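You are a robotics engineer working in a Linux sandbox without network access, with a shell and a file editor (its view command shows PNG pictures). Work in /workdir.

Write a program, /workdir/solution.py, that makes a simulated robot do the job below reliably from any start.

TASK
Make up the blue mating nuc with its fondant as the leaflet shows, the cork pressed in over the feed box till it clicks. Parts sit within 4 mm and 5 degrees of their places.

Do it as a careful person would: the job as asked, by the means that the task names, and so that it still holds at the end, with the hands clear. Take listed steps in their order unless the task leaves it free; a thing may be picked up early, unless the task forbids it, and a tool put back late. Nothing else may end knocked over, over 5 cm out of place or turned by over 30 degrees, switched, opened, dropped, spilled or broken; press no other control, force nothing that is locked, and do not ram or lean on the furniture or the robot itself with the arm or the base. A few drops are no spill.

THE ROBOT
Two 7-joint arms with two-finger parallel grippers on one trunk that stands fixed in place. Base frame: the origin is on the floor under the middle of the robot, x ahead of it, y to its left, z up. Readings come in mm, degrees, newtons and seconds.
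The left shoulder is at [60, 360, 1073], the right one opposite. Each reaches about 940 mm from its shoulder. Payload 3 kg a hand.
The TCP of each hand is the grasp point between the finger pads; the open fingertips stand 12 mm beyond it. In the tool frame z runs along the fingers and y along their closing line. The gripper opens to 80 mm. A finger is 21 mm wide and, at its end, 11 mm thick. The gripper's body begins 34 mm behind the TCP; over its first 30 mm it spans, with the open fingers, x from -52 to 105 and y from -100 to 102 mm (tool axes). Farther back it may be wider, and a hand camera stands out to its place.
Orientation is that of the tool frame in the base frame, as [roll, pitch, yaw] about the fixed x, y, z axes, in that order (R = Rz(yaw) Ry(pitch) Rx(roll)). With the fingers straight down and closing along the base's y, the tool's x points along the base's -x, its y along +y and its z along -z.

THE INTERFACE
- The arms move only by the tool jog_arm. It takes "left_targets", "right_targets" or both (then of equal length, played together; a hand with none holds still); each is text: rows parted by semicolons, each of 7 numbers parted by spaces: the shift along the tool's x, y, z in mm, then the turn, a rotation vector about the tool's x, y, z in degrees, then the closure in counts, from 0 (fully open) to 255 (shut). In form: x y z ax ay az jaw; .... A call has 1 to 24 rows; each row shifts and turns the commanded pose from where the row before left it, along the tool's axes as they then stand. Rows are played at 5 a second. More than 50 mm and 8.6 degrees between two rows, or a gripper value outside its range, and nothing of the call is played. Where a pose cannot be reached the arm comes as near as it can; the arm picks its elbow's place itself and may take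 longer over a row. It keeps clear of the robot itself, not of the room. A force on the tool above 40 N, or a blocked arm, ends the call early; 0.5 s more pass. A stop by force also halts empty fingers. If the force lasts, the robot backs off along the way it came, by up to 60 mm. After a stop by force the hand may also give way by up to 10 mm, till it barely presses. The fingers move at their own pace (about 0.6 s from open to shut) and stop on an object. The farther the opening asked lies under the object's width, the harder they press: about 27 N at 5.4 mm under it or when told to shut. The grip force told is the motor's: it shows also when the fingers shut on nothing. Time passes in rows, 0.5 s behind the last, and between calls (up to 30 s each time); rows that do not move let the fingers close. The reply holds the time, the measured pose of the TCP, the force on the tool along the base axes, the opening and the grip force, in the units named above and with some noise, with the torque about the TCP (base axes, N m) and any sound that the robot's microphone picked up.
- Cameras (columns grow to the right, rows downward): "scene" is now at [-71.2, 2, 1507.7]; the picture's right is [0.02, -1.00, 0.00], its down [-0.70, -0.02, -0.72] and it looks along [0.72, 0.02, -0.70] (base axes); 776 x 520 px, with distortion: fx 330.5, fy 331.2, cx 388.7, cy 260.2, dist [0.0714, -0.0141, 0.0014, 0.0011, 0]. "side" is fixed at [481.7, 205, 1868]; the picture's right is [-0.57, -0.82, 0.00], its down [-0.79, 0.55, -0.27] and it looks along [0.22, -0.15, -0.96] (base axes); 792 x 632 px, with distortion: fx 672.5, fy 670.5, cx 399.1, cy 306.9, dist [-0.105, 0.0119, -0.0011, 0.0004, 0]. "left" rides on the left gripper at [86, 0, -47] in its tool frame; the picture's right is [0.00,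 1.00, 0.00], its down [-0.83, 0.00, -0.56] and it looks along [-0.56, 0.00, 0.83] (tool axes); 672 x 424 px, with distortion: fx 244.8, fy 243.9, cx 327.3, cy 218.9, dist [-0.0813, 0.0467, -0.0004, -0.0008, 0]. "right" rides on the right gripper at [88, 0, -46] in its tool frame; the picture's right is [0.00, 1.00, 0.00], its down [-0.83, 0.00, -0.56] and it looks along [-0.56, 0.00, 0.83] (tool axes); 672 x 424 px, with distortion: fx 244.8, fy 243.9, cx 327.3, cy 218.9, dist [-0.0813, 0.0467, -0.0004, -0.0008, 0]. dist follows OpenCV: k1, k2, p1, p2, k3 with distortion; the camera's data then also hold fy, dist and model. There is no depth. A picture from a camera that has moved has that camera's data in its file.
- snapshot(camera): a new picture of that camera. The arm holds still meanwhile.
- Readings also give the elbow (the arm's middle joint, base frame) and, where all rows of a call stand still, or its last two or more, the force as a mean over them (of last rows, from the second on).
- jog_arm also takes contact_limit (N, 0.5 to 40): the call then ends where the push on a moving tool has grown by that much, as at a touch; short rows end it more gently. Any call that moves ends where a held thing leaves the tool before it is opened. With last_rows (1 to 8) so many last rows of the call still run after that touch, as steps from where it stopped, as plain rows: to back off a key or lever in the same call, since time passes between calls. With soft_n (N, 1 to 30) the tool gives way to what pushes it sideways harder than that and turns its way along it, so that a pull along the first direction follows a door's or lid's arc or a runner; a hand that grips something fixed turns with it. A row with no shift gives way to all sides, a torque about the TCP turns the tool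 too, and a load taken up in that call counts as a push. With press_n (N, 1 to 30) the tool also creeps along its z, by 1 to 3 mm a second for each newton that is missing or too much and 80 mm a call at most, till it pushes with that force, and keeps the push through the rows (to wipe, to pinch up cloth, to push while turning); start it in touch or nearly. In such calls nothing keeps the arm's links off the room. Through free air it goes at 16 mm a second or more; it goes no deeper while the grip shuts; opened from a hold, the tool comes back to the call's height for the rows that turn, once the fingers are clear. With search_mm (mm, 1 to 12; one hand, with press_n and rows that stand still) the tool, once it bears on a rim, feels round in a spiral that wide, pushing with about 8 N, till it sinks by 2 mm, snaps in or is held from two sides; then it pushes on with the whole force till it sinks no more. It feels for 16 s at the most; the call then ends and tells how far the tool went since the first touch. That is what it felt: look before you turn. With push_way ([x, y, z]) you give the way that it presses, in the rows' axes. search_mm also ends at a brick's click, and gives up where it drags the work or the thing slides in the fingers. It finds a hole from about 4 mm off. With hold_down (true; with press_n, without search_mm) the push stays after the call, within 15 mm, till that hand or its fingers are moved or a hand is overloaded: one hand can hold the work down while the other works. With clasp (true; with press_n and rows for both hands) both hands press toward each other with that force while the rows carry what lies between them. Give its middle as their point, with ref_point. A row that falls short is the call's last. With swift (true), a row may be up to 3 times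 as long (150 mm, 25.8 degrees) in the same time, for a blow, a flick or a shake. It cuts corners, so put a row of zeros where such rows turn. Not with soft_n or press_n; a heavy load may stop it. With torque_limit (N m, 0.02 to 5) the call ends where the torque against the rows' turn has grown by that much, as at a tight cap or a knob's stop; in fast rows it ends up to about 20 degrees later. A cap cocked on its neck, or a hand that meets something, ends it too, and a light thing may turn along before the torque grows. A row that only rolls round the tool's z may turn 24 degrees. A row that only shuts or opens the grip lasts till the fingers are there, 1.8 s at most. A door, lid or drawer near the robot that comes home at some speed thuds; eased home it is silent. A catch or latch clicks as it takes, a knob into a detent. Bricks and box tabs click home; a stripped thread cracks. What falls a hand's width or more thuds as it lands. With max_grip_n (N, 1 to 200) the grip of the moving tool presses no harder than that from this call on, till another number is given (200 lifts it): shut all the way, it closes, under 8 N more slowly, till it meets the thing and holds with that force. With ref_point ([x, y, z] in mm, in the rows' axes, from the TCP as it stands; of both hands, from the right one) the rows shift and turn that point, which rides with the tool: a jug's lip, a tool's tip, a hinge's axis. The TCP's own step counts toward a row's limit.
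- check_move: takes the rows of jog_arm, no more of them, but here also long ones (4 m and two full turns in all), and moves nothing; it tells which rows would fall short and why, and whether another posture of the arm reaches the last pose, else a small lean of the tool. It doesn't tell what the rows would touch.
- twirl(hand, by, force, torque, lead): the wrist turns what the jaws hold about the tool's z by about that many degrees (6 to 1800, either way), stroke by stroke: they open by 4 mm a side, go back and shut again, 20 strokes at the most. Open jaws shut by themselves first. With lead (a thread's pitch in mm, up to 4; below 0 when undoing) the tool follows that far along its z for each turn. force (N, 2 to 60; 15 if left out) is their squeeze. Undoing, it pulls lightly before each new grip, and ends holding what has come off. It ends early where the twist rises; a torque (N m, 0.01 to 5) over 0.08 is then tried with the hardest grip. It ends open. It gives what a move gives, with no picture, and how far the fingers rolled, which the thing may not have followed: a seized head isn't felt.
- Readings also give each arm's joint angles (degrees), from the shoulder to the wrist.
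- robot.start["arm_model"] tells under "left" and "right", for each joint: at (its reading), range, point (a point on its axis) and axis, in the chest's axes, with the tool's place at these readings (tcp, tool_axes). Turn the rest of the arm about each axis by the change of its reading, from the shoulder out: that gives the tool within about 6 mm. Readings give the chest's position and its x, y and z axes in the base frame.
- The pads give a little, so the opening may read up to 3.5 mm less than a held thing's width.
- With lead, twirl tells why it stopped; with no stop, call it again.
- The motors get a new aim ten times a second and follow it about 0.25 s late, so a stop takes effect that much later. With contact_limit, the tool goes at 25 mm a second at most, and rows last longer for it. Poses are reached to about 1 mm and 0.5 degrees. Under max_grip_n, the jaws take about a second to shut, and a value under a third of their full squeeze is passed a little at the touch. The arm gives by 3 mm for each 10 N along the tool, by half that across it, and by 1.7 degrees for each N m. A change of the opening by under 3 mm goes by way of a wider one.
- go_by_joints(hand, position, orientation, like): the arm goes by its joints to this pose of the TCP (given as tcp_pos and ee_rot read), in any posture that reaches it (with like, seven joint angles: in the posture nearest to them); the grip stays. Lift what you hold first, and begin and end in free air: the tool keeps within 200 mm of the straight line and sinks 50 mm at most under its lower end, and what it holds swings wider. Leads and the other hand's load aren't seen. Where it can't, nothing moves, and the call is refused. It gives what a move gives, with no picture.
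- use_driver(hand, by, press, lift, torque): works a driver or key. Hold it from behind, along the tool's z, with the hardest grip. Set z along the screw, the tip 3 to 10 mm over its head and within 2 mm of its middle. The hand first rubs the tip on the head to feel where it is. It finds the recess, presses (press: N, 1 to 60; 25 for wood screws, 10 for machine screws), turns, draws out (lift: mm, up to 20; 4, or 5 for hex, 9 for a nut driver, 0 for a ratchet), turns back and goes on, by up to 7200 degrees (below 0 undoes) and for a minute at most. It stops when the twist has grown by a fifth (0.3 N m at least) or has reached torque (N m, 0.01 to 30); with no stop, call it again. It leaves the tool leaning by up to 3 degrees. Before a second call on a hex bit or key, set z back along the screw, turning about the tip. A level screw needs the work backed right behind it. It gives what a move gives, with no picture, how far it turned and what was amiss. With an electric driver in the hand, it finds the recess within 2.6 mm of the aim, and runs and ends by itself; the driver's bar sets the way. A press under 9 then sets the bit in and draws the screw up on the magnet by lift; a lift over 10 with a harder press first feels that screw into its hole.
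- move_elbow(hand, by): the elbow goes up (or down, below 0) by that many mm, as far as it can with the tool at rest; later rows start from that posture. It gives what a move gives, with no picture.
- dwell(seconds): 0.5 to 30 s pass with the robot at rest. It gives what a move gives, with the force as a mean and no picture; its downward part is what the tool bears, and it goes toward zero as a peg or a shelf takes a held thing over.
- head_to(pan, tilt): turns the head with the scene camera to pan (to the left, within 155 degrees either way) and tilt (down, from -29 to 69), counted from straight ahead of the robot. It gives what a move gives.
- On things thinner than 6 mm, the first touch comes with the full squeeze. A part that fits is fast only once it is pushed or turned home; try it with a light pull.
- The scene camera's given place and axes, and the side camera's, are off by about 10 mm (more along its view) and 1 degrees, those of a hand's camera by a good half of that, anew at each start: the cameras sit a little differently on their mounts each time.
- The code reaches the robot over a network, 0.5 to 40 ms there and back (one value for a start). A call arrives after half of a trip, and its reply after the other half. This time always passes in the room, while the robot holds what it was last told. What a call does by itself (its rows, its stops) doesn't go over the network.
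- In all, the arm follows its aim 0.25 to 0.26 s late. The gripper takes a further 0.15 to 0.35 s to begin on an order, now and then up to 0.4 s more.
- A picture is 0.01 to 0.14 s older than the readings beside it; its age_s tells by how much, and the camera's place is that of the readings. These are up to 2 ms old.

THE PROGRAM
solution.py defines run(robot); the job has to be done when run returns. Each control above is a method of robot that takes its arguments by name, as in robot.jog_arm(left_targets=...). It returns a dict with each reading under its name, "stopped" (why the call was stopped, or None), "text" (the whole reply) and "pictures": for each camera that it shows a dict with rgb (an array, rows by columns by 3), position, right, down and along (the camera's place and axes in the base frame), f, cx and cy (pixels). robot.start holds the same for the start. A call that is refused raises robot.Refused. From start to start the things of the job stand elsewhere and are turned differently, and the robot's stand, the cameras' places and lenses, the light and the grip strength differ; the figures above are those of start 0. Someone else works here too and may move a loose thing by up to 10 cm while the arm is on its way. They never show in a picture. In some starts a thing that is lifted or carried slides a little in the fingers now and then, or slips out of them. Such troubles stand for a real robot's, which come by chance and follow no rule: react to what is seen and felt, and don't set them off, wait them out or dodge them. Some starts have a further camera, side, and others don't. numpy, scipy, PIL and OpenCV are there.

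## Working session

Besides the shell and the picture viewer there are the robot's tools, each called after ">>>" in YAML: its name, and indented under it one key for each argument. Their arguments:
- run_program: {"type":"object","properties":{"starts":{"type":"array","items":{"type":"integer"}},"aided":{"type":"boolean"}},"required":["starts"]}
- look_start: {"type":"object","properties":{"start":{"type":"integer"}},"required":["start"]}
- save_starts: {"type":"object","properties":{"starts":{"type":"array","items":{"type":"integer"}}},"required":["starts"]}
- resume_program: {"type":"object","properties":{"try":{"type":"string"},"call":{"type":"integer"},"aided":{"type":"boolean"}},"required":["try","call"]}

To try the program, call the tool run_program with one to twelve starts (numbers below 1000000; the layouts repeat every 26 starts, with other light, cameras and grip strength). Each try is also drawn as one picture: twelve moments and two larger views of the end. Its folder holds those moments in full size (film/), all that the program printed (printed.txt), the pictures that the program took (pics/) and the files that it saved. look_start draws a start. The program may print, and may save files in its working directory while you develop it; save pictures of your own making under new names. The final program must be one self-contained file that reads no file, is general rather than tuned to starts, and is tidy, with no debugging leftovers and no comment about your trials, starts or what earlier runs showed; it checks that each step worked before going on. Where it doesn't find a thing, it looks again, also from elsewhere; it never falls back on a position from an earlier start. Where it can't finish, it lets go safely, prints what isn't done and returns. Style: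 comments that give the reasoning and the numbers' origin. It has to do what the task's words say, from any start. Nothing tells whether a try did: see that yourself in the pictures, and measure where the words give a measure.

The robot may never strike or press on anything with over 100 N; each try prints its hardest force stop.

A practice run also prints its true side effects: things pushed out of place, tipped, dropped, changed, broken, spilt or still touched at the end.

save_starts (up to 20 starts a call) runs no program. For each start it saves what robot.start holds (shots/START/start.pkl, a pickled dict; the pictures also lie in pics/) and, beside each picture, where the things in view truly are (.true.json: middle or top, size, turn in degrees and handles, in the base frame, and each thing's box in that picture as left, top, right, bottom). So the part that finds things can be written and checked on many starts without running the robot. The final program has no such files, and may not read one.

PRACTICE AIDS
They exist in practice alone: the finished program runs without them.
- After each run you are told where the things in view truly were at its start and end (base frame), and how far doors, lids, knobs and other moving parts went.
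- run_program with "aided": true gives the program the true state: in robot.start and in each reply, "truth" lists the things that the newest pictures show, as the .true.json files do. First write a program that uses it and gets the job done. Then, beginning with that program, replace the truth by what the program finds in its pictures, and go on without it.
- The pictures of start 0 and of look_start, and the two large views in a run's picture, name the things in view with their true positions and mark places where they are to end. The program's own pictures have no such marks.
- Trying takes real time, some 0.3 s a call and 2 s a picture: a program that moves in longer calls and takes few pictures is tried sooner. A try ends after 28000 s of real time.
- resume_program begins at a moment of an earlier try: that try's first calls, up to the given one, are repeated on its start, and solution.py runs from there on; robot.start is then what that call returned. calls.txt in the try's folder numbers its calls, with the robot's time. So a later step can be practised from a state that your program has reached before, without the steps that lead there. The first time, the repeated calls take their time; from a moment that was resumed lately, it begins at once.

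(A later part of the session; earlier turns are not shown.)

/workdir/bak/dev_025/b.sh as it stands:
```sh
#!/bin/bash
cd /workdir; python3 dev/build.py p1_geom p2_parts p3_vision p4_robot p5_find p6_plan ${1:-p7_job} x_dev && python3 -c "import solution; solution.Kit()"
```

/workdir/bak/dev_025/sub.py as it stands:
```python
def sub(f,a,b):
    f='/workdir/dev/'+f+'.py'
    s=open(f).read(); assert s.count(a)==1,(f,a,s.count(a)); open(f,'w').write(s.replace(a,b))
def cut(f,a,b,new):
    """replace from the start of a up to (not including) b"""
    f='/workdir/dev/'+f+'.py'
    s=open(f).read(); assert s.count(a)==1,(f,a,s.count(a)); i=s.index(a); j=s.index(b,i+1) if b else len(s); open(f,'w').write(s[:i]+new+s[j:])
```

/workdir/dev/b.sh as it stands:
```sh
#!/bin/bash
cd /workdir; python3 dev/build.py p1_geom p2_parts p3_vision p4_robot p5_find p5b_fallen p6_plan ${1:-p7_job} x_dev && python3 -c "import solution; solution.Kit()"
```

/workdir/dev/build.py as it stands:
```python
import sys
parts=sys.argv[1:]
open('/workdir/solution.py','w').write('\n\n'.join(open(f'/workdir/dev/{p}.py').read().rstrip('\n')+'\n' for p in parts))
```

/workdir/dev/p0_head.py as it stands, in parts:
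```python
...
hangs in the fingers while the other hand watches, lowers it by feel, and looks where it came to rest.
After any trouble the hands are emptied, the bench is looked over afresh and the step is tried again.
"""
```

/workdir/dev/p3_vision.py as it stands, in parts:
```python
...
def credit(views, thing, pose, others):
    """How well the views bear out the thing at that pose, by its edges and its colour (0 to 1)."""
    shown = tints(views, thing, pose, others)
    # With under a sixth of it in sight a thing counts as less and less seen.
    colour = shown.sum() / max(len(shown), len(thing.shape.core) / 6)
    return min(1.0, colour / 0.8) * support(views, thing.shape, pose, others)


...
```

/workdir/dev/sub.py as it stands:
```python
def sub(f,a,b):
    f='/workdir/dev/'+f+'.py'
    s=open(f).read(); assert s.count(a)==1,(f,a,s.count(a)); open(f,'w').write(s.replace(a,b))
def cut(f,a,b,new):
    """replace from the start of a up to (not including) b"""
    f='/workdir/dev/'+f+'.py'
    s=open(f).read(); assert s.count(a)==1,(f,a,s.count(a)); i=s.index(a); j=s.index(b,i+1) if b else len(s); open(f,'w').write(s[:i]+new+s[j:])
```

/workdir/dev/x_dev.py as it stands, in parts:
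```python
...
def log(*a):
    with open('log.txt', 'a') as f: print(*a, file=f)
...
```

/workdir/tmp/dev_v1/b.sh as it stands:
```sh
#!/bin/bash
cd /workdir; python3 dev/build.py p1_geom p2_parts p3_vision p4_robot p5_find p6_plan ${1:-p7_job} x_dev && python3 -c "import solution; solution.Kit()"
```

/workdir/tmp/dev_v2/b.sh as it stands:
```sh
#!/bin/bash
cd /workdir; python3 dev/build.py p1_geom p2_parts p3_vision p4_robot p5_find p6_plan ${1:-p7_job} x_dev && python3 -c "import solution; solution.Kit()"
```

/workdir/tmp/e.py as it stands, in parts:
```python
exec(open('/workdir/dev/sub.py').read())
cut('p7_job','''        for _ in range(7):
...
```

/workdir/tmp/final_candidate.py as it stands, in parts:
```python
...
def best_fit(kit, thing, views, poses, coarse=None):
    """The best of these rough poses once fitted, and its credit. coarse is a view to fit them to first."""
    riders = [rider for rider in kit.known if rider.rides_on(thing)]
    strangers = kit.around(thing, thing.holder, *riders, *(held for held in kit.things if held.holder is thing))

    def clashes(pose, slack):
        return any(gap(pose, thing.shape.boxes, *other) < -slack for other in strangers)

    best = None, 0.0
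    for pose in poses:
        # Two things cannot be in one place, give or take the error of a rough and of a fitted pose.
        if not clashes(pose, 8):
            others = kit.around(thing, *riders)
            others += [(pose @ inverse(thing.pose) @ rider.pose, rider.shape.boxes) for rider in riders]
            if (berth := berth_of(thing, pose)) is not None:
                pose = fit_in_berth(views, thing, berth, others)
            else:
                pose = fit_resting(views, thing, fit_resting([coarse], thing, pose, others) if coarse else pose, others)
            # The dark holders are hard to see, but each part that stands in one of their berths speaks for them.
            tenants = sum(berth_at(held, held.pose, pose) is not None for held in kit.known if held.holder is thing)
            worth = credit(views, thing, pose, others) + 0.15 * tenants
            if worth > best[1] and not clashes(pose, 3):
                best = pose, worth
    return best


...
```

>>> run_program:
  starts: [153,154,156]

```text
start 153: the program ran to its end; ended at 268 s after 162 calls; force stops 0; side effects: none; picture: runs/034_start153/film.png
truly, at the start (base frame, mm): mating nuc middle [645.0, -32.0, 800.0], turned -92.0 degrees; comb frame middle [651.0, 291.0, 811.0], turned -86.0 degrees; comb frame middle [654.0, 246.0, 811.0], turned -86.0 degrees; comb frame middle [658.0, 202.0, 811.0], turned -86.0 degrees; comb frame middle [661.0, 157.0, 811.0], turned -86.0 degrees; entrance gate middle [841.0, -1.0, 801.0], turned -104.0 degrees; queen excluder middle [828.0, -54.0, 799.0], turned -104.0 degrees; vent screen middle [815.0, -108.0, 780.0], turned -104.0 degrees; feed box middle [616.0, -255.0, 790.0], turned 25.0 degrees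; fondant block middle [728.0, -304.0, 783.0], turned 29.0 degrees; fondant block middle [611.0, -384.0, 783.0], turned -44.0 degrees; inner cover middle [852.0, -376.0, 750.0], turned 92.0 degrees; nuc roof middle [845.0, 216.0, 769.0], turned -83.0 degrees; cork middle [723.0, -519.0, 750.0], turned -19.0 degrees; frame stand middle [656.0, 224.0, 796.0], turned -86.0 degrees; comb honey pack middle [655.0, 620.0, 749.0], turned -85.0 degrees
truly, at the end (base frame, mm): mating nuc middle [646.0, -32.0, 800.0], turned -92.0 degrees; comb frame middle [651.0, 291.0, 811.0], turned -86.0 degrees; comb frame middle [654.0, 246.0, 811.0], turned -86.0 degrees; comb frame middle [658.0, 202.0, 811.0], turned -86.0 degrees; comb frame middle [661.0, 157.0, 811.0], turned -86.0 degrees; entrance gate middle [841.0, -1.0, 801.0], turned -104.0 degrees; queen excluder middle [828.0, -54.0, 799.0], turned -104.0 degrees; vent screen middle [815.0, -108.0, 780.0], turned -104.0 degrees; feed box middle [616.0, -255.0, 790.0], turned 25.0 degrees; fondant block middle [728.0, -304.0, 783.0], turned 29.0 degrees; fondant block middle [611.0, -384.0, 783.0], turned -44.0 degrees; inner cover middle [645.0, -44.0, 870.0], turned -92.0 degrees; nuc roof middle [644.0, -46.0, 880.0], turned -92.0 degrees; cork middle [642.0, -114.0, 869.0], turned 19.0 degrees; comb honey pack middle [655.0, 620.0, 749.0], turned -85.0 degrees; brown gift box right inner wall middle [690.0, 753.0, 741.0], turned to -0.0 degrees (shut 90.0, open 0.0)
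truly, parts that move: brown gift box right inner wall turns from 90 (shut) to 0 (open) degrees: -0 at the start, -0 to -0 on the way, -0 at the end

start 154: the program ran to its end; ended at 274 s after 169 calls; force stops 0; side effects: none; picture: runs/034_start154/film.png
truly, at the start (base frame, mm): mating nuc middle [625.0, 152.0, 800.0], turned -91.0 degrees; comb frame middle [634.0, 500.0, 811.0], turned -79.0 degrees; comb frame middle [642.0, 455.0, 811.0], turned -79.0 degrees; comb frame middle [651.0, 411.0, 811.0], turned -79.0 degrees; comb frame middle [660.0, 367.0, 811.0], turned -79.0 degrees; entrance gate middle [801.0, 144.0, 801.0], turned -93.0 degrees; queen excluder middle [798.0, 89.0, 799.0], turned -93.0 degrees; vent screen middle [795.0, 34.0, 780.0], turned -93.0 degrees; feed box middle [654.0, -56.0, 790.0], turned -81.0 degrees; fondant block middle [592.0, -172.0, 783.0], turned 40.0 degrees; fondant block middle [684.0, -154.0, 783.0], turned 18.0 degrees; inner cover middle [840.0, -176.0, 750.0], turned 71.0 degrees; nuc roof middle [868.0, 328.0, 769.0], turned -87.0 degrees; cork middle [670.0, -226.0, 750.0], turned -2.0 degrees; frame stand middle [647.0, 433.0, 796.0], turned -79.0 degrees
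truly, at the end (base frame, mm): mating nuc middle [625.0, 152.0, 800.0], turned -91.0 degrees; comb frame middle [634.0, 500.0, 811.0], turned -79.0 degrees; comb frame middle [642.0, 455.0, 811.0], turned -79.0 degrees; comb frame middle [651.0, 411.0, 811.0], turned -79.0 degrees; comb frame middle [660.0, 367.0, 811.0], turned -79.0 degrees; entrance gate middle [801.0, 144.0, 801.0], turned -93.0 degrees; queen excluder middle [798.0, 89.0, 799.0], turned -93.0 degrees; vent screen middle [795.0, 34.0, 780.0], turned -93.0 degrees; feed box middle [654.0, -56.0, 790.0], turned -81.0 degrees; fondant block middle [592.0, -172.0, 783.0], turned 40.0 degrees; fondant block middle [684.0, -154.0, 783.0], turned 18.0 degrees; inner cover middle [625.0, 139.0, 870.0], turned -91.0 degrees; nuc roof middle [625.0, 139.0, 880.0], turned -90.0 degrees; cork middle [625.0, 69.0, 869.0], turned 8.0 degrees; comb honey pack middle [655.0, 820.0, 749.0], turned -85.0 degrees; frame stand middle [647.0, 433.0, 796.0], turned -79.0 degrees

start 156: the program ran to its end; ended at 416 s after 146 calls; force stops 0; side effects: none; picture: runs/034_start156/film.png
truly, at the start (base frame, mm): mating nuc middle [648.0, 25.0, 800.0], turned -92.0 degrees; comb frame middle [653.0, 388.0, 811.0], turned -87.0 degrees; comb frame middle [655.0, 343.0, 811.0], turned -87.0 degrees; comb frame middle [657.0, 298.0, 811.0], turned -87.0 degrees; comb frame middle [660.0, 253.0, 811.0], turned -87.0 degrees; entrance gate middle [815.0, 87.0, 801.0], turned -80.0 degrees; queen excluder middle [825.0, 33.0, 799.0], turned -80.0 degrees; vent screen middle [834.0, -22.0, 780.0], turned -80.0 degrees; feed box middle [609.0, -191.0, 790.0], turned -92.0 degrees;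 fondant block middle [618.0, -368.0, 783.0], turned -164.0 degrees; fondant block middle [645.0, -286.0, 783.0], turned -120.0 degrees; inner cover middle [868.0, -251.0, 750.0], turned 96.0 degrees; nuc roof middle [858.0, 320.0, 769.0], turned 87.0 degrees; cork middle [703.0, -150.0, 750.0], turned -82.0 degrees; frame stand middle [656.0, 320.0, 796.0], turned -87.0 degrees
truly, at the end (base frame, mm): mating nuc middle [648.0, 25.0, 800.0], turned -92.0 degrees; comb frame middle [653.0, 388.0, 811.0], turned -87.0 degrees; comb frame middle [655.0, 343.0, 811.0], turned -87.0 degrees; comb frame middle [657.0, 298.0, 811.0], turned -87.0 degrees; comb frame middle [660.0, 253.0, 811.0], turned -87.0 degrees; entrance gate middle [815.0, 87.0, 801.0], turned -80.0 degrees; queen excluder middle [825.0, 33.0, 799.0], turned -80.0 degrees; vent screen middle [834.0, -22.0, 780.0], turned -80.0 degrees; feed box middle [609.0, -191.0, 790.0], turned -92.0 degrees; fondant block middle [618.0, -368.0, 783.0], turned -164.0 degrees; fondant block middle [645.0, -286.0, 783.0], turned -120.0 degrees; inner cover middle [648.0, 13.0, 870.0], turned -92.0 degrees; nuc roof middle [858.0, 320.0, 769.0], turned 87.0 degrees; cork middle [703.0, -150.0, 750.0], turned -82.0 degrees; comb honey pack middle [655.0, 720.0, 749.0], turned -85.0 degrees; slotted block middle [825.0, 31.0, 753.0], turned -80.0 degrees
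truly, parts that move: brown gift box right inner wall turns from 90 (shut) to 0 (open) degrees: -0 at the start, -0 to -0 on the way, -0 at the end
CRASH Trouble('no hand gets at the cork')
```

```bash
cd /workdir; for s in 153 154 156; do echo == $s; sed -n '/^STEP/,$p' runs/034_start$s/log.txt | grep -v "^  at\|\[v\|fits\|found" | cut -c1-130 | head -48 | grep "STEP\|placed\|TROUBLE\|grip\|settle\|STOP\|plan"; done
```

```text
== 153
STEP inner cover t 76.0
 plan right [ 785.7 -417.8  759.    -0.     5.   -88.2] open 26 price 2.1
 grip 9.7 10 38.8 [0.4, -0.9, -0.5]
  STOP right row 3 (right hand): the force on the tool changed by as muc [717.5  -5.3 878.9] goal [716.8  -4.5 875.6] [-0.6, -0.5,
 placed [-2.7  4.2 -0.2 -0.4  0.1 -1.2] 0.91
 grip 9.7 10 39.4 [0.0, 0.0, -0.5]
 placed [ 0.4 -0.5 -0.1 -0.2 -0.  -0.5] 0.91
STEP cork t 137.4
 plan right [ 721.9 -517.6  759.     0.     0.   140. ] open 49 price 0.0
 grip 32.4 33 39.2 [0.1, -0.4, -0.9]
  STOP right row 4 (right hand): the force on the tool changed by as muc [ 640.9 -113.2  878.5] goal [ 640.7 -113.6  876.6] [1.0, 
 placed [ 1.3 -0.1 -0.7 -0.2 -0.  -0. ] 0.8
  STOP right row 10 (right hand): the force on the tool changed by as mu [ 641.3 -113.7  891.1] goal [ 640.7 -113.3  888.2] [-0.2,
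 placed [ 1.1  0.3 -1.2 -0.2  0.  -0. ] 0.94
STEP inner cover t 180.1
 grip 9.6 10 38.8 [0.5, 0.1, 0.9]
 placed [-3.2  4.  -0.  -0.   0.  -0.7] 0.96
  settle 3 [-0.1  0.7  0.4] [-0.  -0.1 -0.1]
 grip 9.8 10 39.1 [-0.7, -0.3, -0.2]
 placed [-1.5 -0.1 -0.2 -0.2 -0.  -0.1] 0.92
STEP roof t 223.7
 plan left [845.2 216.7 790.   -0.   -5.  -82.6] open 36 price 5.8
 grip 20.0 20 39.1 [-0.1, 0.3, 0.6]
  STOP left row 6 (left hand): the force on the tool changed by as much [643.8 -44.9 901. ] goal [645.1 -44.5 898.2] [1.0, 0.0, -1
 placed [-1.4  0.8 -0.3  0.1 -0.1 -0.3] 1.0
== 154
STEP inner cover t 42.0
 plan right [ 798.3 -285.9  759.    -0.    -5.   -19.3] open 26 price 6.7
 grip 9.7 10 28.0 [0.2, 1.0, 0.1]
 plan right [ 781.1 -248.   759.    -0.    -5.   -89.9] open 26 price 7.5
 grip 9.8 10 27.8 [-0.5, 0.4, -0.2]
  settle 5 [ 0.4 -0.4  0. ] [ 0.3 -0.2 -0.1]
  STOP right row 3 (right hand): the force on the tool changed by as muc [691.1 139.3 878.8] goal [689.8 137.8 875. ] [-0.7, 0.3, 
 placed [-4.   0.4  0.3 -0.1  0.  -0.6] 0.96
 grip 9.8 10 28.3 [-1.1, 0.2, -0.3]
 placed [ 0.5 -0.5  0.1 -0.   0.   0.1] 0.96
STEP cork t 143.8
 plan right [ 670.  -229.3  758.3   -0.   -20.   110. ] open 49 price 2.8
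 grip 32.8 33 27.6 [0.3, 0.6, -0.4]
 placed [-0.1  0.1  0.2  0.1  0.  -0. ] 0.8
  STOP right row 10 (right hand): the force on the tool changed by as mu [622.8  69.4 891.2] goal [623.1  68.8 886.7] [0.7, -0.6, 
 placed [ 0.1 -0.6 -0.2  0.1 -0.  -0. ] 0.82
STEP inner cover t 184.6
 grip 9.9 10 28.1 [0.1, -0.1, 0.2]
 placed [-1.5  0.4 -0.1 -0.   0.1 -0.6] 0.99
  settle 3 [ 0.6 -0.2 -0.3] [-0.2 -0.   0.1]
 grip 9.5 10 28.2 [0.0, 0.1, 0.6]
 placed [ 0.3  0.6  0.4 -0.2 -0.   0. ] 0.97
STEP roof t 228.9
 plan left [865.  327.7 793.    5.    0.  -86.6] open 36 price 8.0
 grip 20.1 20 27.8 [2.6, -0.7, 1.5]
== 156
STEP inner cover t 75.9
 plan right [ 802.6 -258.1  759.     0.     0.   -83.9] open 26 price 1.4
 grip 9.9 10 22.0 [0.0, 0.3, 0.0]
  STOP right row 3 (right hand): the force on the tool changed by as muc [711.4   9.6 890. ] goal [711.8   9.8 889.4] [0.4, 0.0, -
 placed [ 4.3 -3.  -0.1 -0.2  0.   2.1] 0.94
 grip 9.8 10 22.3 [0.0, 0.2, 0.0]
 placed [ 0.7 -0.2  0.   0.4 -0.  -0.2] 0.97
STEP cork t 142.9
TROUBLE cork no hand gets at the cork t 142.9
TROUBLE cork no hand gets at the cork t 156.7
TROUBLE cork no hand gets at the cork t 166.0
TROUBLE cork no hand gets at the cork t 196.5
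TROUBLE cork no hand gets at the cork t 249.8
TROUBLE cork no hand gets at the cork t 303.4
TROUBLE cork no hand gets at the cork t 359.6
TROUBLE cork no hand gets at the cork t 416.4
```

```bash
cd /workdir; bash dev/b.sh; tail -3 solution.py
```

```text
        f()
    except Exception as e:
        log(traceback.format_exc()[-700:]); print("CRASH", repr(e))
```

>>> run_program:
  starts: [150,158,136,123,139,118,11,76]

```text
start 150: the program ran to its end; ended at 707 s after 414 calls; force stops 0; side effects: none; picture: runs/035_start150/film.png
truly, at the start (base frame, mm): mating nuc middle [658.0, 20.0, 800.0], turned -89.0 degrees; comb frame middle [644.0, 341.0, 811.0], turned -83.0 degrees; comb frame middle [649.0, 296.0, 811.0], turned -83.0 degrees; comb frame middle [654.0, 251.0, 811.0], turned -83.0 degrees; comb frame middle [659.0, 207.0, 811.0], turned -83.0 degrees; entrance gate middle [803.0, 81.0, 801.0], turned -64.0 degrees; queen excluder middle [827.0, 31.0, 799.0], turned -64.0 degrees; vent screen middle [852.0, -19.0, 780.0], turned -64.0 degrees; feed box middle [610.0, -238.0, 790.0], turned -4.0 degrees; fondant block middle [600.0, -361.0, 783.0], turned 169.0 degrees; fondant block middle [737.0, -235.0, 783.0], turned 15.0 degrees; inner cover middle [875.0, -222.0, 750.0], turned -81.0 degrees; nuc roof middle [849.0, 328.0, 769.0], turned -88.0 degrees; cork middle [718.0, -422.0, 750.0], turned 120.0 degrees; frame stand middle [652.0, 274.0, 796.0], turned -83.0 degrees
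truly, at the end (base frame, mm): mating nuc middle [658.0, 19.0, 800.0], turned -89.0 degrees; comb frame middle [657.0, 61.0, 812.0], turned -89.0 degrees; comb frame middle [657.0, -5.0, 812.0], turned -89.0 degrees; comb frame middle [659.0, 27.0, 812.0], turned -89.0 degrees; comb frame middle [657.0, 94.0, 812.0], turned 91.0 degrees; entrance gate middle [657.0, 121.0, 803.0], turned -89.0 degrees; queen excluder middle [659.0, -25.0, 805.0], turned -89.0 degrees; vent screen middle [659.0, -107.0, 824.0], turned -89.0 degrees; feed box middle [658.0, -64.0, 802.0], turned 91.0 degrees; fondant block middle [683.0, -61.0, 799.0], turned -89.0 degrees; fondant block middle [636.0, -64.0, 799.0], turned 90.0 degrees; inner cover middle [657.0, 8.0, 870.0], turned -89.0 degrees; nuc roof middle [657.0, 6.0, 880.0], turned -89.0 degrees; cork middle [659.0, -62.0, 869.0], turned 56.0 degrees; comb honey pack middle [655.0, 720.0, 749.0], turned -85.0 degrees; brown gift box right inner wall middle [690.0, 853.0, 741.0], turned to -0.0 degrees (shut 90.0, open 0.0)
truly, parts that move: brown gift box right inner wall turns from 90 (shut) to 0 (open) degrees: -0 at the start, -0 to -0 on the way, -0 at the end
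The nuc is made up.

start 158: the program ran to its end; ended at 640 s after 399 calls; force stops 0; side effects: none; picture: runs/035_start158/film.png
truly, at the start (base frame, mm): mating nuc middle [645.0, -66.0, 800.0], turned -92.0 degrees; comb frame middle [649.0, 288.0, 811.0], turned -91.0 degrees; comb frame middle [648.0, 243.0, 811.0], turned -91.0 degrees; comb frame middle [647.0, 198.0, 811.0], turned -91.0 degrees; comb frame middle [646.0, 153.0, 811.0], turned -91.0 degrees; entrance gate middle [839.0, -8.0, 801.0], turned -62.0 degrees; queen excluder middle [865.0, -56.0, 799.0], turned -62.0 degrees; vent screen middle [891.0, -106.0, 780.0], turned -62.0 degrees; feed box middle [648.0, -268.0, 790.0], turned -75.0 degrees; fondant block middle [623.0, -356.0, 783.0], turned 179.0 degrees; fondant block middle [642.0, -445.0, 783.0], turned -180.0 degrees; inner cover middle [840.0, -372.0, 750.0], turned -99.0 degrees; nuc roof middle [822.0, 296.0, 769.0], turned 93.0 degrees; cork middle [593.0, -512.0, 750.0], turned -120.0 degrees; frame stand middle [647.0, 221.0, 796.0], turned -91.0 degrees
truly, at the end (base frame, mm): mating nuc middle [645.0, -66.0, 800.0], turned -92.0 degrees; comb frame middle [645.0, -57.0, 812.0], turned -92.0 degrees; comb frame middle [645.0, -91.0, 812.0], turned 88.0 degrees; comb frame middle [648.0, 8.0, 812.0], turned -92.0 degrees; comb frame middle [646.0, -25.0, 812.0], turned 88.0 degrees; entrance gate middle [650.0, 35.0, 803.0], turned -92.0 degrees; queen excluder middle [645.0, -111.0, 805.0], turned -92.0 degrees; vent screen middle [640.0, -192.0, 824.0], turned -92.0 degrees; feed box middle [643.0, -149.0, 802.0], turned 88.0 degrees; fondant block middle [666.0, -149.0, 799.0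], turned -92.0 degrees; fondant block middle [619.0, -145.0, 799.0], turned -92.0 degrees; inner cover middle [645.0, -78.0, 870.0], turned -92.0 degrees; nuc roof middle [644.0, -78.0, 880.0], turned 88.0 degrees; cork middle [642.0, -148.0, 869.0], turned -53.0 degrees; comb honey pack middle [655.0, 620.0, 749.0], turned -85.0 degrees; brown gift box right inner wall middle [690.0, 753.0, 741.0], turned to -0.0 degrees (shut 90.0, open 0.0)
truly, parts that move: brown gift box right inner wall turns from 90 (shut) to 0 (open) degrees: -0 at the start, -0 to -0 on the way, -0 at the end
The nuc is made up.

start 136: the program ran to its end; ended at 637 s after 395 calls; force stops 0; side effects: none; picture: runs/035_start136/film.png
truly, at the start (base frame, mm): mating nuc middle [632.0, -59.0, 800.0], turned -91.0 degrees; comb frame middle [621.0, 301.0, 811.0], turned -81.0 degrees; comb frame middle [629.0, 257.0, 811.0], turned -81.0 degrees; comb frame middle [636.0, 212.0, 811.0], turned -81.0 degrees; comb frame middle [643.0, 168.0, 811.0], turned -81.0 degrees; entrance gate middle [805.0, -34.0, 801.0], turned -87.0 degrees; queen excluder middle [807.0, -89.0, 799.0], turned -87.0 degrees; vent screen middle [810.0, -145.0, 780.0], turned -87.0 degrees; feed box middle [658.0, -256.0, 790.0], turned -76.0 degrees; fondant block middle [557.0, -288.0, 783.0], turned 89.0 degrees; fondant block middle [709.0, -356.0, 783.0], turned -147.0 degrees; inner cover middle [851.0, -429.0, 750.0], turned 90.0 degrees; nuc roof middle [889.0, 169.0, 769.0], turned 81.0 degrees; cork middle [623.0, -491.0, 750.0], turned 117.0 degrees; frame stand middle [632.0, 235.0, 796.0], turned -81.0 degrees; slotted block middle [807.0, -91.0, 753.0], turned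 -87.0 degrees
truly, at the end (base frame, mm): mating nuc middle [632.0, -59.0, 800.0], turned -91.0 degrees; comb frame middle [633.0, -50.0, 812.0], turned -91.0 degrees; comb frame middle [632.0, -83.0, 812.0], turned -91.0 degrees; comb frame middle [634.0, -18.0, 812.0], turned -91.0 degrees; comb frame middle [634.0, 15.0, 812.0], turned 89.0 degrees; entrance gate middle [634.0, 42.0, 803.0], turned 89.0 degrees; queen excluder middle [631.0, -104.0, 805.0], turned -91.0 degrees; vent screen middle [632.0, -186.0, 824.0], turned 89.0 degrees; feed box middle [632.0, -142.0, 802.0], turned -91.0 degrees; fondant block middle [608.0, -142.0, 799.0], turned 90.0 degrees; fondant block middle [656.0, -140.0, 799.0], turned -90.0 degrees; inner cover middle [633.0, -73.0, 870.0], turned -91.0 degrees; nuc roof middle [632.0, -73.0, 880.0], turned 89.0 degrees; cork middle [632.0, -143.0, 869.0], turned -15.0 degrees; comb honey pack middle [655.0, 620.0, 749.0], turned -85.0 degrees; brown gift box right inner wall middle [690.0, 753.0, 741.0], turned to -0.0 degrees (shut 90.0, open 0.0)
truly, parts that move: brown gift box right inner wall turns from 90 (shut) to 0 (open) degrees: -0 at the start, -0 to -0 on the way, -0 at the end
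The nuc is made up.

start 123: the program ran to its end; ended at 591 s after 358 calls; force stops 0; side effects: none; picture: runs/035_start123/film.png
truly, at the start (base frame, mm): mating nuc middle [661.0, 53.0, 800.0], turned -88.0 degrees; comb frame middle [650.0, 416.0, 811.0], turned -100.0 degrees; comb frame middle [643.0, 372.0, 811.0], turned -100.0 degrees; comb frame middle [635.0, 328.0, 811.0], turned -100.0 degrees; comb frame middle [627.0, 283.0, 811.0], turned -100.0 degrees; entrance gate middle [819.0, 60.0, 801.0], turned -89.0 degrees; queen excluder middle [821.0, 5.0, 799.0], turned -89.0 degrees; vent screen middle [822.0, -51.0, 780.0], turned -89.0 degrees; feed box middle [615.0, -162.0, 790.0], turned -104.0 degrees; fondant block middle [661.0, -257.0, 783.0], turned 14.0 degrees; fondant block middle [675.0, -383.0, 783.0], turned -28.0 degrees; inner cover middle [823.0, -273.0, 750.0], turned -92.0 degrees; nuc roof middle [844.0, 259.0, 769.0], turned -88.0 degrees; cork middle [597.0, -352.0, 750.0], turned 78.0 degrees; frame stand middle [639.0, 350.0, 796.0], turned -100.0 degrees
truly, at the end (base frame, mm): mating nuc middle [660.0, 53.0, 800.0], turned -88.0 degrees; comb frame middle [658.0, 95.0, 812.0], turned -88.0 degrees; comb frame middle [658.0, 127.0, 812.0], turned 92.0 degrees; comb frame middle [661.0, 62.0, 812.0], turned -88.0 degrees; comb frame middle [662.0, 28.0, 812.0], turned 92.0 degrees; entrance gate middle [656.0, 155.0, 803.0], turned 93.0 degrees; queen excluder middle [663.0, 8.0, 805.0], turned -88.0 degrees; vent screen middle [666.0, -73.0, 824.0], turned -88.0 degrees; feed box middle [664.0, -28.0, 802.0], turned 92.0 degrees; fondant block middle [641.0, -28.0, 799.0], turned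 92.0 degrees; fondant block middle [686.0, -27.0, 799.0], turned 92.0 degrees; inner cover middle [662.0, 40.0, 870.0], turned -88.0 degrees; nuc roof middle [661.0, 40.0, 880.0], turned -88.0 degrees; cork middle [665.0, -30.0, 869.0], turned 50.0 degrees; comb honey pack middle [655.0, 720.0, 749.0], turned -85.0 degrees; brown gift box right inner wall middle [690.0, 853.0, 741.0], turned to -0.0 degrees (shut 90.0, open 0.0)
truly, parts that move: brown gift box right inner wall turns from 90 (shut) to 0 (open) degrees: -0 at the start, -0 to -0 on the way, -0 at the end
The nuc is made up.

start 139: the program ran to its end; ended at 592 s after 381 calls; force stops 0; side effects: none; picture: runs/035_start139/film.png
truly, at the start (base frame, mm): mating nuc middle [660.0, 92.0, 800.0], turned -90.0 degrees; comb frame middle [648.0, 413.0, 811.0], turned -96.0 degrees; comb frame middle [643.0, 369.0, 811.0], turned -96.0 degrees; comb frame middle [637.0, 324.0, 811.0], turned -96.0 degrees; comb frame middle [632.0, 279.0, 811.0], turned -96.0 degrees; entrance gate middle [808.0, 146.0, 801.0], turned -82.0 degrees; queen excluder middle [816.0, 91.0, 799.0], turned -82.0 degrees; vent screen middle [823.0, 36.0, 780.0], turned -82.0 degrees; feed box middle [622.0, -142.0, 790.0], turned 166.0 degrees; fondant block middle [629.0, -271.0, 783.0], turned -22.0 degrees; fondant block middle [706.0, -185.0, 783.0], turned 88.0 degrees; inner cover middle [845.0, -176.0, 750.0], turned -87.0 degrees; nuc roof middle [847.0, 338.0, 769.0], turned -98.0 degrees; cork middle [554.0, 28.0, 750.0], turned -87.0 degrees; frame stand middle [640.0, 346.0, 796.0], turned -96.0 degrees
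truly, at the end (base frame, mm): mating nuc middle [660.0, 92.0, 800.0], turned -90.0 degrees; comb frame middle [659.0, 134.0, 812.0], turned -90.0 degrees; comb frame middle [660.0, 167.0, 812.0], turned -90.0 degrees; comb frame middle [660.0, 68.0, 812.0], turned -90.0 degrees; comb frame middle [660.0, 102.0, 812.0], turned -90.0 degrees; entrance gate middle [660.0, 194.0, 803.0], turned -90.0 degrees; queen excluder middle [660.0, 48.0, 805.0], turned -90.0 degrees; vent screen middle [661.0, -34.0, 824.0], turned -90.0 degrees; feed box middle [660.0, 10.0, 802.0], turned -90.0 degrees; fondant block middle [684.0, 11.0, 799.0], turned 90.0 degrees; fondant block middle [636.0, 10.0, 799.0], turned 90.0 degrees; inner cover middle [660.0, 81.0, 870.0], turned -90.0 degrees; nuc roof middle [661.0, 79.0, 880.0], turned -90.0 degrees; cork middle [660.0, 11.0, 869.0], turned -97.0 degrees; comb honey pack middle [655.0, 770.0, 749.0], turned -85.0 degrees; brown gift box right inner wall middle [690.0, 903.0, 741.0], turned to -0.0 degrees (shut 90.0, open 0.0)
truly, parts that move: brown gift box right inner wall turns from 90 (shut) to 0 (open) degrees: -0 at the start, -0 to -0 on the way, -0 at the end
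The nuc is made up.

start 118: the program ran to its end; ended at 595 s after 379 calls; force stops 0; side effects: none; picture: runs/035_start118/film.png
truly, at the start (base frame, mm): mating nuc middle [633.0, -73.0, 800.0], turned -89.0 degrees; comb frame middle [644.0, 283.0, 811.0], turned -97.0 degrees; comb frame middle [639.0, 238.0, 811.0], turned -97.0 degrees; comb frame middle [634.0, 194.0, 811.0], turned -97.0 degrees; comb frame middle [629.0, 149.0, 811.0], turned -97.0 degrees; entrance gate middle [845.0, -27.0, 801.0], turned -113.0 degrees; queen excluder middle [823.0, -78.0, 799.0], turned -113.0 degrees; vent screen middle [802.0, -130.0, 780.0], turned -113.0 degrees; feed box middle [609.0, -301.0, 790.0], turned -140.0 degrees; fondant block middle [570.0, -512.0, 783.0], turned 13.0 degrees; fondant block middle [778.0, -526.0, 783.0], turned 157.0 degrees; inner cover middle [833.0, -330.0, 750.0], turned -94.0 degrees; nuc roof middle [846.0, 315.0, 769.0], turned 76.0 degrees; cork middle [644.0, -476.0, 750.0], turned 81.0 degrees; frame stand middle [637.0, 216.0, 796.0], turned -97.0 degrees
truly, at the end (base frame, mm): mating nuc middle [632.0, -73.0, 800.0], turned -88.0 degrees; comb frame middle [634.0, -98.0, 812.0], turned -88.0 degrees; comb frame middle [631.0, -64.0, 812.0], turned -89.0 degrees; comb frame middle [631.0, 2.0, 812.0], turned 92.0 degrees; comb frame middle [630.0, -31.0, 812.0], turned -88.0 degrees; entrance gate middle [630.0, 29.0, 803.0], turned -89.0 degrees; queen excluder middle [634.0, -118.0, 805.0], turned -88.0 degrees; vent screen middle [636.0, -200.0, 824.0], turned -88.0 degrees; feed box middle [636.0, -156.0, 802.0], turned -88.0 degrees; fondant block middle [612.0, -156.0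, 799.0], turned 91.0 degrees; fondant block middle [658.0, -153.0, 799.0], turned -88.0 degrees; inner cover middle [632.0, -85.0, 870.0], turned -88.0 degrees; nuc roof middle [632.0, -87.0, 880.0], turned 92.0 degrees; cork middle [635.0, -155.0, 869.0], turned -57.0 degrees; comb honey pack middle [655.0, 620.0, 749.0], turned -85.0 degrees; brown gift box right inner wall middle [690.0, 753.0, 741.0], turned to -0.0 degrees (shut 90.0, open 0.0)
truly, parts that move: brown gift box right inner wall turns from 90 (shut) to 0 (open) degrees: -0 at the start, -0 to -0 on the way, -0 at the end
The nuc is made up.

start 11: the program ran to its end; ended at 576 s after 371 calls; force stops 0; side effects: none; picture: runs/035_start11/film.png
truly, at the start (base frame, mm): mating nuc middle [629.0, -67.0, 800.0], turned -88.0 degrees; comb frame middle [630.0, 281.0, 811.0], turned -82.0 degrees; comb frame middle [636.0, 236.0, 811.0], turned -82.0 degrees; comb frame middle [643.0, 192.0, 811.0], turned -82.0 degrees; comb frame middle [649.0, 147.0, 811.0], turned -82.0 degrees; entrance gate middle [800.0, -45.0, 801.0], turned -95.0 degrees; queen excluder middle [795.0, -100.0, 799.0], turned -95.0 degrees; vent screen middle [790.0, -155.0, 780.0], turned -95.0 degrees; feed box middle [649.0, -268.0, 790.0], turned -91.0 degrees; fondant block middle [680.0, -360.0, 783.0], turned -28.0 degrees; fondant block middle [571.0, -414.0, 783.0], turned 118.0 degrees; inner cover middle [860.0, -398.0, 750.0], turned 62.0 degrees; nuc roof middle [833.0, 233.0, 769.0], turned -90.0 degrees; cork middle [667.0, -456.0, 750.0], turned 127.0 degrees; frame stand middle [640.0, 214.0, 796.0], turned -82.0 degrees
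truly, at the end (base frame, mm): mating nuc middle [629.0, -67.0, 800.0], turned -88.0 degrees; comb frame middle [631.0, -91.0, 812.0], turned -88.0 degrees; comb frame middle [630.0, -58.0, 812.0], turned -88.0 degrees; comb frame middle [627.0, 7.0, 812.0], turned -88.0 degrees; comb frame middle [629.0, -25.0, 812.0], turned -88.0 degrees; entrance gate middle [627.0, 34.0, 803.0], turned 92.0 degrees; queen excluder middle [630.0, -111.0, 805.0], turned -88.0 degrees; vent screen middle [634.0, -193.0, 824.0], turned 92.0 degrees; feed box middle [632.0, -149.0, 802.0], turned -88.0 degrees; fondant block middle [656.0, -146.0, 799.0], turned 91.0 degrees; fondant block middle [607.0, -148.0, 799.0], turned -88.0 degrees; inner cover middle [630.0, -80.0, 870.0], turned -88.0 degrees; nuc roof middle [630.0, -80.0, 880.0], turned -88.0 degrees; cork middle [632.0, -150.0, 869.0], turned 7.0 degrees; comb honey pack middle [655.0, 620.0, 749.0], turned -85.0 degrees; brown gift box right inner wall middle [690.0, 753.0, 741.0], turned to -0.0 degrees (shut 90.0, open 0.0)
truly, parts that move: brown gift box right inner wall turns from 90 (shut) to 0 (open) degrees: -0 at the start, -0 to -0 on the way, -0 at the end
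The nuc is made up.

start 76: the program ran to its end; ended at 663 s after 405 calls; force stops 0; side effects: none; picture: runs/035_start76/film.png
truly, at the start (base frame, mm): mating nuc middle [625.0, 152.0, 800.0], turned -91.0 degrees; comb frame middle [634.0, 500.0, 811.0], turned -79.0 degrees; comb frame middle [642.0, 455.0, 811.0], turned -79.0 degrees; comb frame middle [651.0, 411.0, 811.0], turned -79.0 degrees; comb frame middle [660.0, 367.0, 811.0], turned -79.0 degrees; entrance gate middle [801.0, 144.0, 801.0], turned -93.0 degrees; queen excluder middle [798.0, 89.0, 799.0], turned -93.0 degrees; vent screen middle [795.0, 34.0, 780.0], turned -93.0 degrees; feed box middle [654.0, -56.0, 790.0], turned -81.0 degrees; fondant block middle [592.0, -172.0, 783.0], turned 40.0 degrees; fondant block middle [684.0, -154.0, 783.0], turned 18.0 degrees; inner cover middle [840.0, -176.0, 750.0], turned 71.0 degrees; nuc roof middle [868.0, 328.0, 769.0], turned -87.0 degrees; cork middle [670.0, -226.0, 750.0], turned -2.0 degrees; frame stand middle [647.0, 433.0, 796.0], turned -79.0 degrees
truly, at the end (base frame, mm): mating nuc middle [624.0, 151.0, 800.0], turned -91.0 degrees; comb frame middle [625.0, 128.0, 812.0], turned 89.0 degrees; comb frame middle [624.0, 161.0, 812.0], turned -91.0 degrees; comb frame middle [626.0, 194.0, 812.0], turned 89.0 degrees; comb frame middle [625.0, 227.0, 812.0], turned -91.0 degrees; entrance gate middle [626.0, 254.0, 803.0], turned -91.0 degrees; queen excluder middle [623.0, 108.0, 805.0], turned -91.0 degrees; vent screen middle [622.0, 25.0, 824.0], turned -91.0 degrees; feed box middle [622.0, 72.0, 802.0], turned -91.0 degrees; fondant block middle [599.0, 69.0, 799.0], turned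 89.0 degrees; fondant block middle [647.0, 69.0, 799.0], turned 90.0 degrees; inner cover middle [624.0, 139.0, 870.0], turned -91.0 degrees; nuc roof middle [624.0, 139.0, 880.0], turned -91.0 degrees; cork middle [623.0, 69.0, 869.0], turned 57.0 degrees; comb honey pack middle [655.0, 820.0, 749.0], turned -85.0 degrees; frame stand middle [647.0, 433.0, 796.0], turned -79.0 degrees
The nuc is made up.
```

```bash
cd /workdir; mkdir -p bak/dev_035; cp dev/*.py dev/*.sh bak/dev_035/; ls runs/035_start150 | grep -v "^v0\|^v1"; for f in runs/035_*/log.txt; do echo == $f; grep "TROUBLE\|HEARD\|fallen\|taker\|untwist\|short\|unsure\|relay" $f | grep -v "heard: \(a \)\?\(click\|snap\)" | cut -c1-150 | head -12; done; cat dev/stats.py | head -30
```

```text
calls.txt
film
film.png
log.txt
pics
printed.txt
solution.py
== runs/035_start11/log.txt
== runs/035_start118/log.txt
== runs/035_start123/log.txt
== runs/035_start136/log.txt
== runs/035_start139/log.txt
== runs/035_start150/log.txt
TROUBLE inner cover the part slipped out t 468.4
  fallen (array([ 781.7, -239.6,  750.1]), array([  0.1,   0.4, 100. ])) 1.0
  fallen (array([ 781.6, -239.6,  750.3]), array([  0.1,   0. , 100. ])) 0.99
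  HEARD 554.3 ['heard: thud'] thud
TROUBLE cork the part slipped out t 554.3
  fallen (array([ 709.5, -315.4,  749.4]), array([ -0.8,   0.2, 100. ])) 0.98
  fallen (array([ 709.3, -315.3,  749.2]), array([ -2.1,  -0.1, 100. ])) 0.96
== runs/035_start158/log.txt
TROUBLE vent screen no hand gets at the vent screen t 101.1
== runs/035_start76/log.txt
 relay [ 850. -250.  740.    0.    0.   90.]
TROUBLE inner cover the inner cover is not where it was t 526.0
import sys,glob,re,collections,numpy as np
np.set_printoptions(precision=1,suppress=True,linewidth=200)
H=collections.defaultdict(list);T=collections.defaultdict(list)
for f in sorted(sum((glob.glob(f'runs/{p}*/log.txt') for p in sys.argv[1:]),[])):
    name=None;n=0;k=0
    for l in open(f):
        if l.startswith('STEP'):
            name=l[5:].split(' t ')[0]
            if name=='queen excluder': k+=1; name+=str(k)
        if l.startswith(' grip'): T[name].append(0)
        if l.startswith(' held'):
            T[name][-1]+=1
            if T[name][-1]==1: H[name].append(np.array(re.search(r'\[(.*)\]',l).group(1).split(),float))
for n in H:
    h=np.array(H[n]);print(n.ljust(16),'mean',h.mean(0),'sd',h.std(0),'tries',dict(sorted(collections.Counter(T[n]).items())))
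```

```bash
cd /workdir; sed -n '/^STEP vent/,/^STEP queen/p' runs/035_start158/log.txt | grep -v "^  at\|fits\|found\|\[v" | cut -c1-140; echo; sed -n '/^STEP vent/,/^STEP queen/p' runs/025_start158/log.txt | grep "plan\|placed\|TROUBLE" | cut -c1-140; echo; sed -n '/^STEP inner/,/^STEP cork/p' runs/035_start76/log.txt | grep -v "^  at\|fits\|\[v" | cut -c1-140 | head -40
```

```text
STEP vent screen t 101.1
TROUBLE vent screen no hand gets at the vent screen t 101.1
 plan right [860.3 -62.4 842.8   0.  -25.   27.6] open 19 price 5.8
  see slotted block [ 0.6 -0.2 -0.4] 0.87
  see slotted block [-0.4 -0.2  0.1] 0.87
 grip 2.2 3 35.3 [0.0, -0.3, -0.5]
 held [-1.3 -0.  -0.2 -0.  -0.3  0.3] 0.84
  see slotted block [ 0.1  0.4 -0.1] 0.82
  down 2.2 [-0.7  0.1  2.3] [0.3, -0.2, 0.1] 2.1
 placed [ 1.7  1.5 -0.2 -0.2  0.2 -0.6] 0.63
 plan right [ 884.3 -110.8  804.3   -0.   -30.    27.4] open 19 price 10.9
  see slotted block [-0.1 -0.5 -0.3] 0.89
  elbow [ 16.  54.   0.  64.  10.  34. -18.]
  see slotted block [-0.3  0.1  0.3] 0.79
 grip 2.1 3 34.7 [-0.3, 1.3, -0.1]
 held [-1.5  0.   0.2 -0.   0.5 -0.3] 0.71
  see nuc [ 0.1  0.7 -0.1] 0.85
  settle 4 [-0.4 -0.5 -0.6] [0.  0.1 0.1]
  down 23.1 [-0.1 -0.4 24. ] [-0.2, 0.6, 0.0] 2.1
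 placed [ 1.5 -1.5  0.   0.  -0.   0.1] 1.0
STEP queen excluder t 190.2

 plan right [860.6 -60.5 842.8   0.  -25.   28.3] open 19 price 6.2
 placed [ 2.4 -1.3 -0.4 -0.3  0.2 -0.3] 0.63
 plan right [ 885.8 -108.2  804.3    0.   -30.    28.1] open 19 price 11.6
 placed [ 0.  -1.5  0.   0.   0.  -0.2] 1.0

STEP inner cover t 482.5
 relay [ 850. -250.  740.    0.    0.   90.]
 plan right [ 777.8 -151.6  759.     0.     0.    70.3] open 26 price 0.0
  see inner cover [-1.9 -0.1  0. ] 1.0
  see inner cover [0.1 0.  0. ] 0.97
 grip 9.7 10 26.2 [0.2, 0.0, 0.5]
  STOP right row 10 (right hand): the force on the tool changed by as mu [ 784.5 -249.8  762.3] goal [ 785.9 -249.4  758.2] [-0.6, 0.0, 0.6]
  elbow [  40.   -6.  -32.  131.  -19.   21. -157.]
  elbow [  40.   -6.  -32.  131.  -19.   21. -157.]
  found nuc [623.9 142.  -90.9] 0.7
  found roof [867.5 329.4  93.2] 0.71
  found inner cover [ 850.5 -249.2   89.8] 0.6
  found frame stand [647.1 434.6 100.9] 0.74
  found slotted block [799.3  92.2  85.3] 0.83
  found cork [ 668.  -221.1    0. ] 0.74
 plan right [ 784.7 -207.9  759.    -0.    -5.   -90.2] open 26 price 4.7
  see inner cover [-0.9  0.1 -0. ] 0.9
  see inner cover [ 1.6 -4.6 -0.7] 0.08
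  found inner cover [ 906.  -244.4   97.1] 0.87
TROUBLE inner cover the inner cover is not where it was t 526.0
  elbow [  46.   -7.  -38.  131.  -21.   22. -157.]
  elbow [  46.   -7.  -38.  131.  -21.   22. -157.]
  found nuc [624.  141.9 -90.9] 0.74
  found roof [867.8 329.7  93.2] 0.74
  found inner cover [ 905.6 -242.9   97. ] 0.65
  found frame stand [647.2 434.9 100.9] 0.73
  found slotted block [799.4  92.2  85.3] 0.82
  found cork [ 668.9 -222.9    0. ] 0.69
 plan right [ 834.1 -210.4  758.9    5.    -5.   -83.2] open 26 price 8.4
  see inner cover [-0.4  0.2 -0. ] 0.9
  see inner cover [-0.8 -0.1  0. ] 0.89
 grip 9.6 10 26.1 [0.4, 0.9, 0.0]
 held [-0.1  0.2  2.6 -0.3  3.9  0.2] 0.79
  see nuc [-0.2  0.   0. ] 0.89
  STOP right row 3 (right hand): the force on the tool changed by as muc [689.4  96.5 880.1] goal [689.7  96.6 879.3] [0.6, -0.4, -0.6]
  down 0.0 [ 0.5  0.1 -1.1] [0.6, -0.4, -0.6] 9.6
 placed [ 0.2  0.2 -0.2 -0.6  0.2  0. ] 0.89
STEP cork t 579.0
STEP inner cover t 619.7
 placed [ 0.3  0.5 -0.1  0.   0.2  0. ] 0.91
```

```bash
cd /workdir; grep -n "found \(vent\|queen\|slotted\|entrance\)\|see slotted\|^STEP\|TROUBLE" runs/035_start158/log.txt | head -24 | cut -c1-120; echo;  grep -n "found \(vent\|queen\|slotted\|entrance\)\|see slotted\|^STEP\|TROUBLE" runs/025_start158/log.txt | head -10 | cut -c1-120; cat dev/p3_vision.py | sed -n '/^def fit_resting/,$p'
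```

```text
22:  found queen excluder [864.6 -60.1 117.5] 0.78
23:  found entrance gate [839.8 -13.2 117.2] 0.65
24:  found slotted block [866.  -58.9 117.7] 1.11
25:  found vent screen [715.2 195.1  -0.7] 0.7
30:STEP entrance gate t 43.8
34:  see slotted block [ 1.  -0.1 -0.3] 0.83
36:  see slotted block [-0.   0.3  0.3] 0.81
47:STEP vent screen t 101.1
48:TROUBLE vent screen no hand gets at the vent screen t 101.1
61:  found queen excluder [864.7 -59.8 117.6] 0.79
62:  found slotted block [865.5 -58.8 117.7] 1.0
63:  found vent screen [ 890.  -108.2  117.8] 0.58
71:  see slotted block [ 0.6 -0.2 -0.4] 0.87
73:  see slotted block [-0.4 -0.2  0.1] 0.87
79:  see slotted block [ 0.1  0.4 -0.1] 0.82
88:  see slotted block [-0.1 -0.5 -0.3] 0.89
91:  see slotted block [-0.3  0.1  0.3] 0.79
103:STEP queen excluder t 190.2
108:  see slotted block [1.3 0.6 0.1] 0.86
110:  see slotted block [-1.2 -0.3 -0. ] 0.96
121:STEP feed box t 232.4
139:STEP fondant block t 268.2
172:STEP fondant block t 336.7
190:STEP fondant block t 372.1

22:  found queen excluder [864.3 -57.7 117.9] 0.7
23:  found entrance gate [839.   -9.6 119.1] 0.63
24:  found slotted block [865.  -59.  117.5] 1.16
25:  found vent screen [ 890.1 -106.8  117.7] 0.62
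30:STEP entrance gate t 44.0
34:  see slotted block [ 0.8 -0.6  0.4] 0.85
36:  see slotted block [-0.7 -0.  -0. ] 0.92
47:STEP vent screen t 110.8
51:  see slotted block [ 0.4 -0.3 -0.1] 0.87
53:  see slotted block [ 0.1 -0.2  0. ] 0.86
def fit_resting(views, thing, pose, others, reach=4.0):
    """Fit a thing that rests within about reach mm of pose."""
    shape = thing.shape
    frame = shift(*pose[:3, 3]) @ turn(z=heading(pose))
    swing = 0.0 if shape is CORK else min(6.0, np.degrees(2 * reach / norm(shape.size[:2])))
    lean = 2.0 if shape.thin else 0.0  # a plate leans that far in its slot
    ranges = {0: span(reach, reach / 3), 1: span(reach, reach / 3), 4: np.unique([-lean, 0, lean]),
              5: np.unique(np.linspace(-swing, swing, 5))}
    first = sweep(views, shape, pose, frame, ranges, 1.2, others)
    return refine(views, shape, first, frame, [3, 3, 0, 0, lean / 2, swing], others)


def fit_in_berth(views, thing, berth, others):
    """Fit a plate that stands in a slot, or a frame that hangs in a notch: it can only slide along it and lean."""
    lean = 2.0 if thing.shape.thin else 0.0
    first = sweep(views, thing.shape, berth, berth, {1: span(9, 1.5), 4: np.unique([-lean, 0, lean])}, 1.2, others)
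    fits = [refine(views, thing.shape, berth, berth, [0.7, 4, 0, 0, lean, 0.3], others, first=pose)
            for pose in (first, berth @ turn(y=lean), berth @ turn(y=-lean))]
    # Thin things have few edges to place them by, so the middle of the berth is preferred.
    return max(fits, key=lambda pose: credit(views, thing, pose, others) - norm((pose - berth)[:3, 3]) / 60)
```

```bash
cd /workdir; python3 - <<'EOF'
exec(open('/workdir/dev/sub.py').read())
sub('p5_find','''            worth = credit(views, thing, pose, others) + 0.15 * tenants
''','''            # A plate or a frame does not stand by itself, so away from its holder it is likely a look-alike.
            homeless = berth is None and thing.holder in kit.known
            worth = credit(views, thing, pose, others) + 0.15 * tenants - 0.25 * homeless
''')
sub('p0_head','''After any trouble the hands are emptied, the bench is looked over afresh and the step is tried again.
''','''After any trouble the hands are emptied, the bench is looked over afresh and the step is tried again.
A part that has slipped out is sought from all round, picked up as it lies and, if it has toppled,
passed to the other hand the right way up.
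''')
EOF
bash dev/b.sh; cat > dev/tr.sh <<'EOF'
#!/bin/bash
for f in /workdir/runs/$1_*/log.txt; do o=$(grep "TROUBLE\|HEARD\|fallen\|taker\|untwist\|short\|unsure\|relay\|Traceback" $f | grep -v "heard: \(a \)\?\(click\|snap\)" | sed 's/array//g; s/  */ /g' | cut -c1-130 | head -${2:-14}); [ -n "$o" ] && echo "== $f" && echo "$o"; done; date
EOF
chmod +x dev/tr.sh
```

```text
(no output)
```

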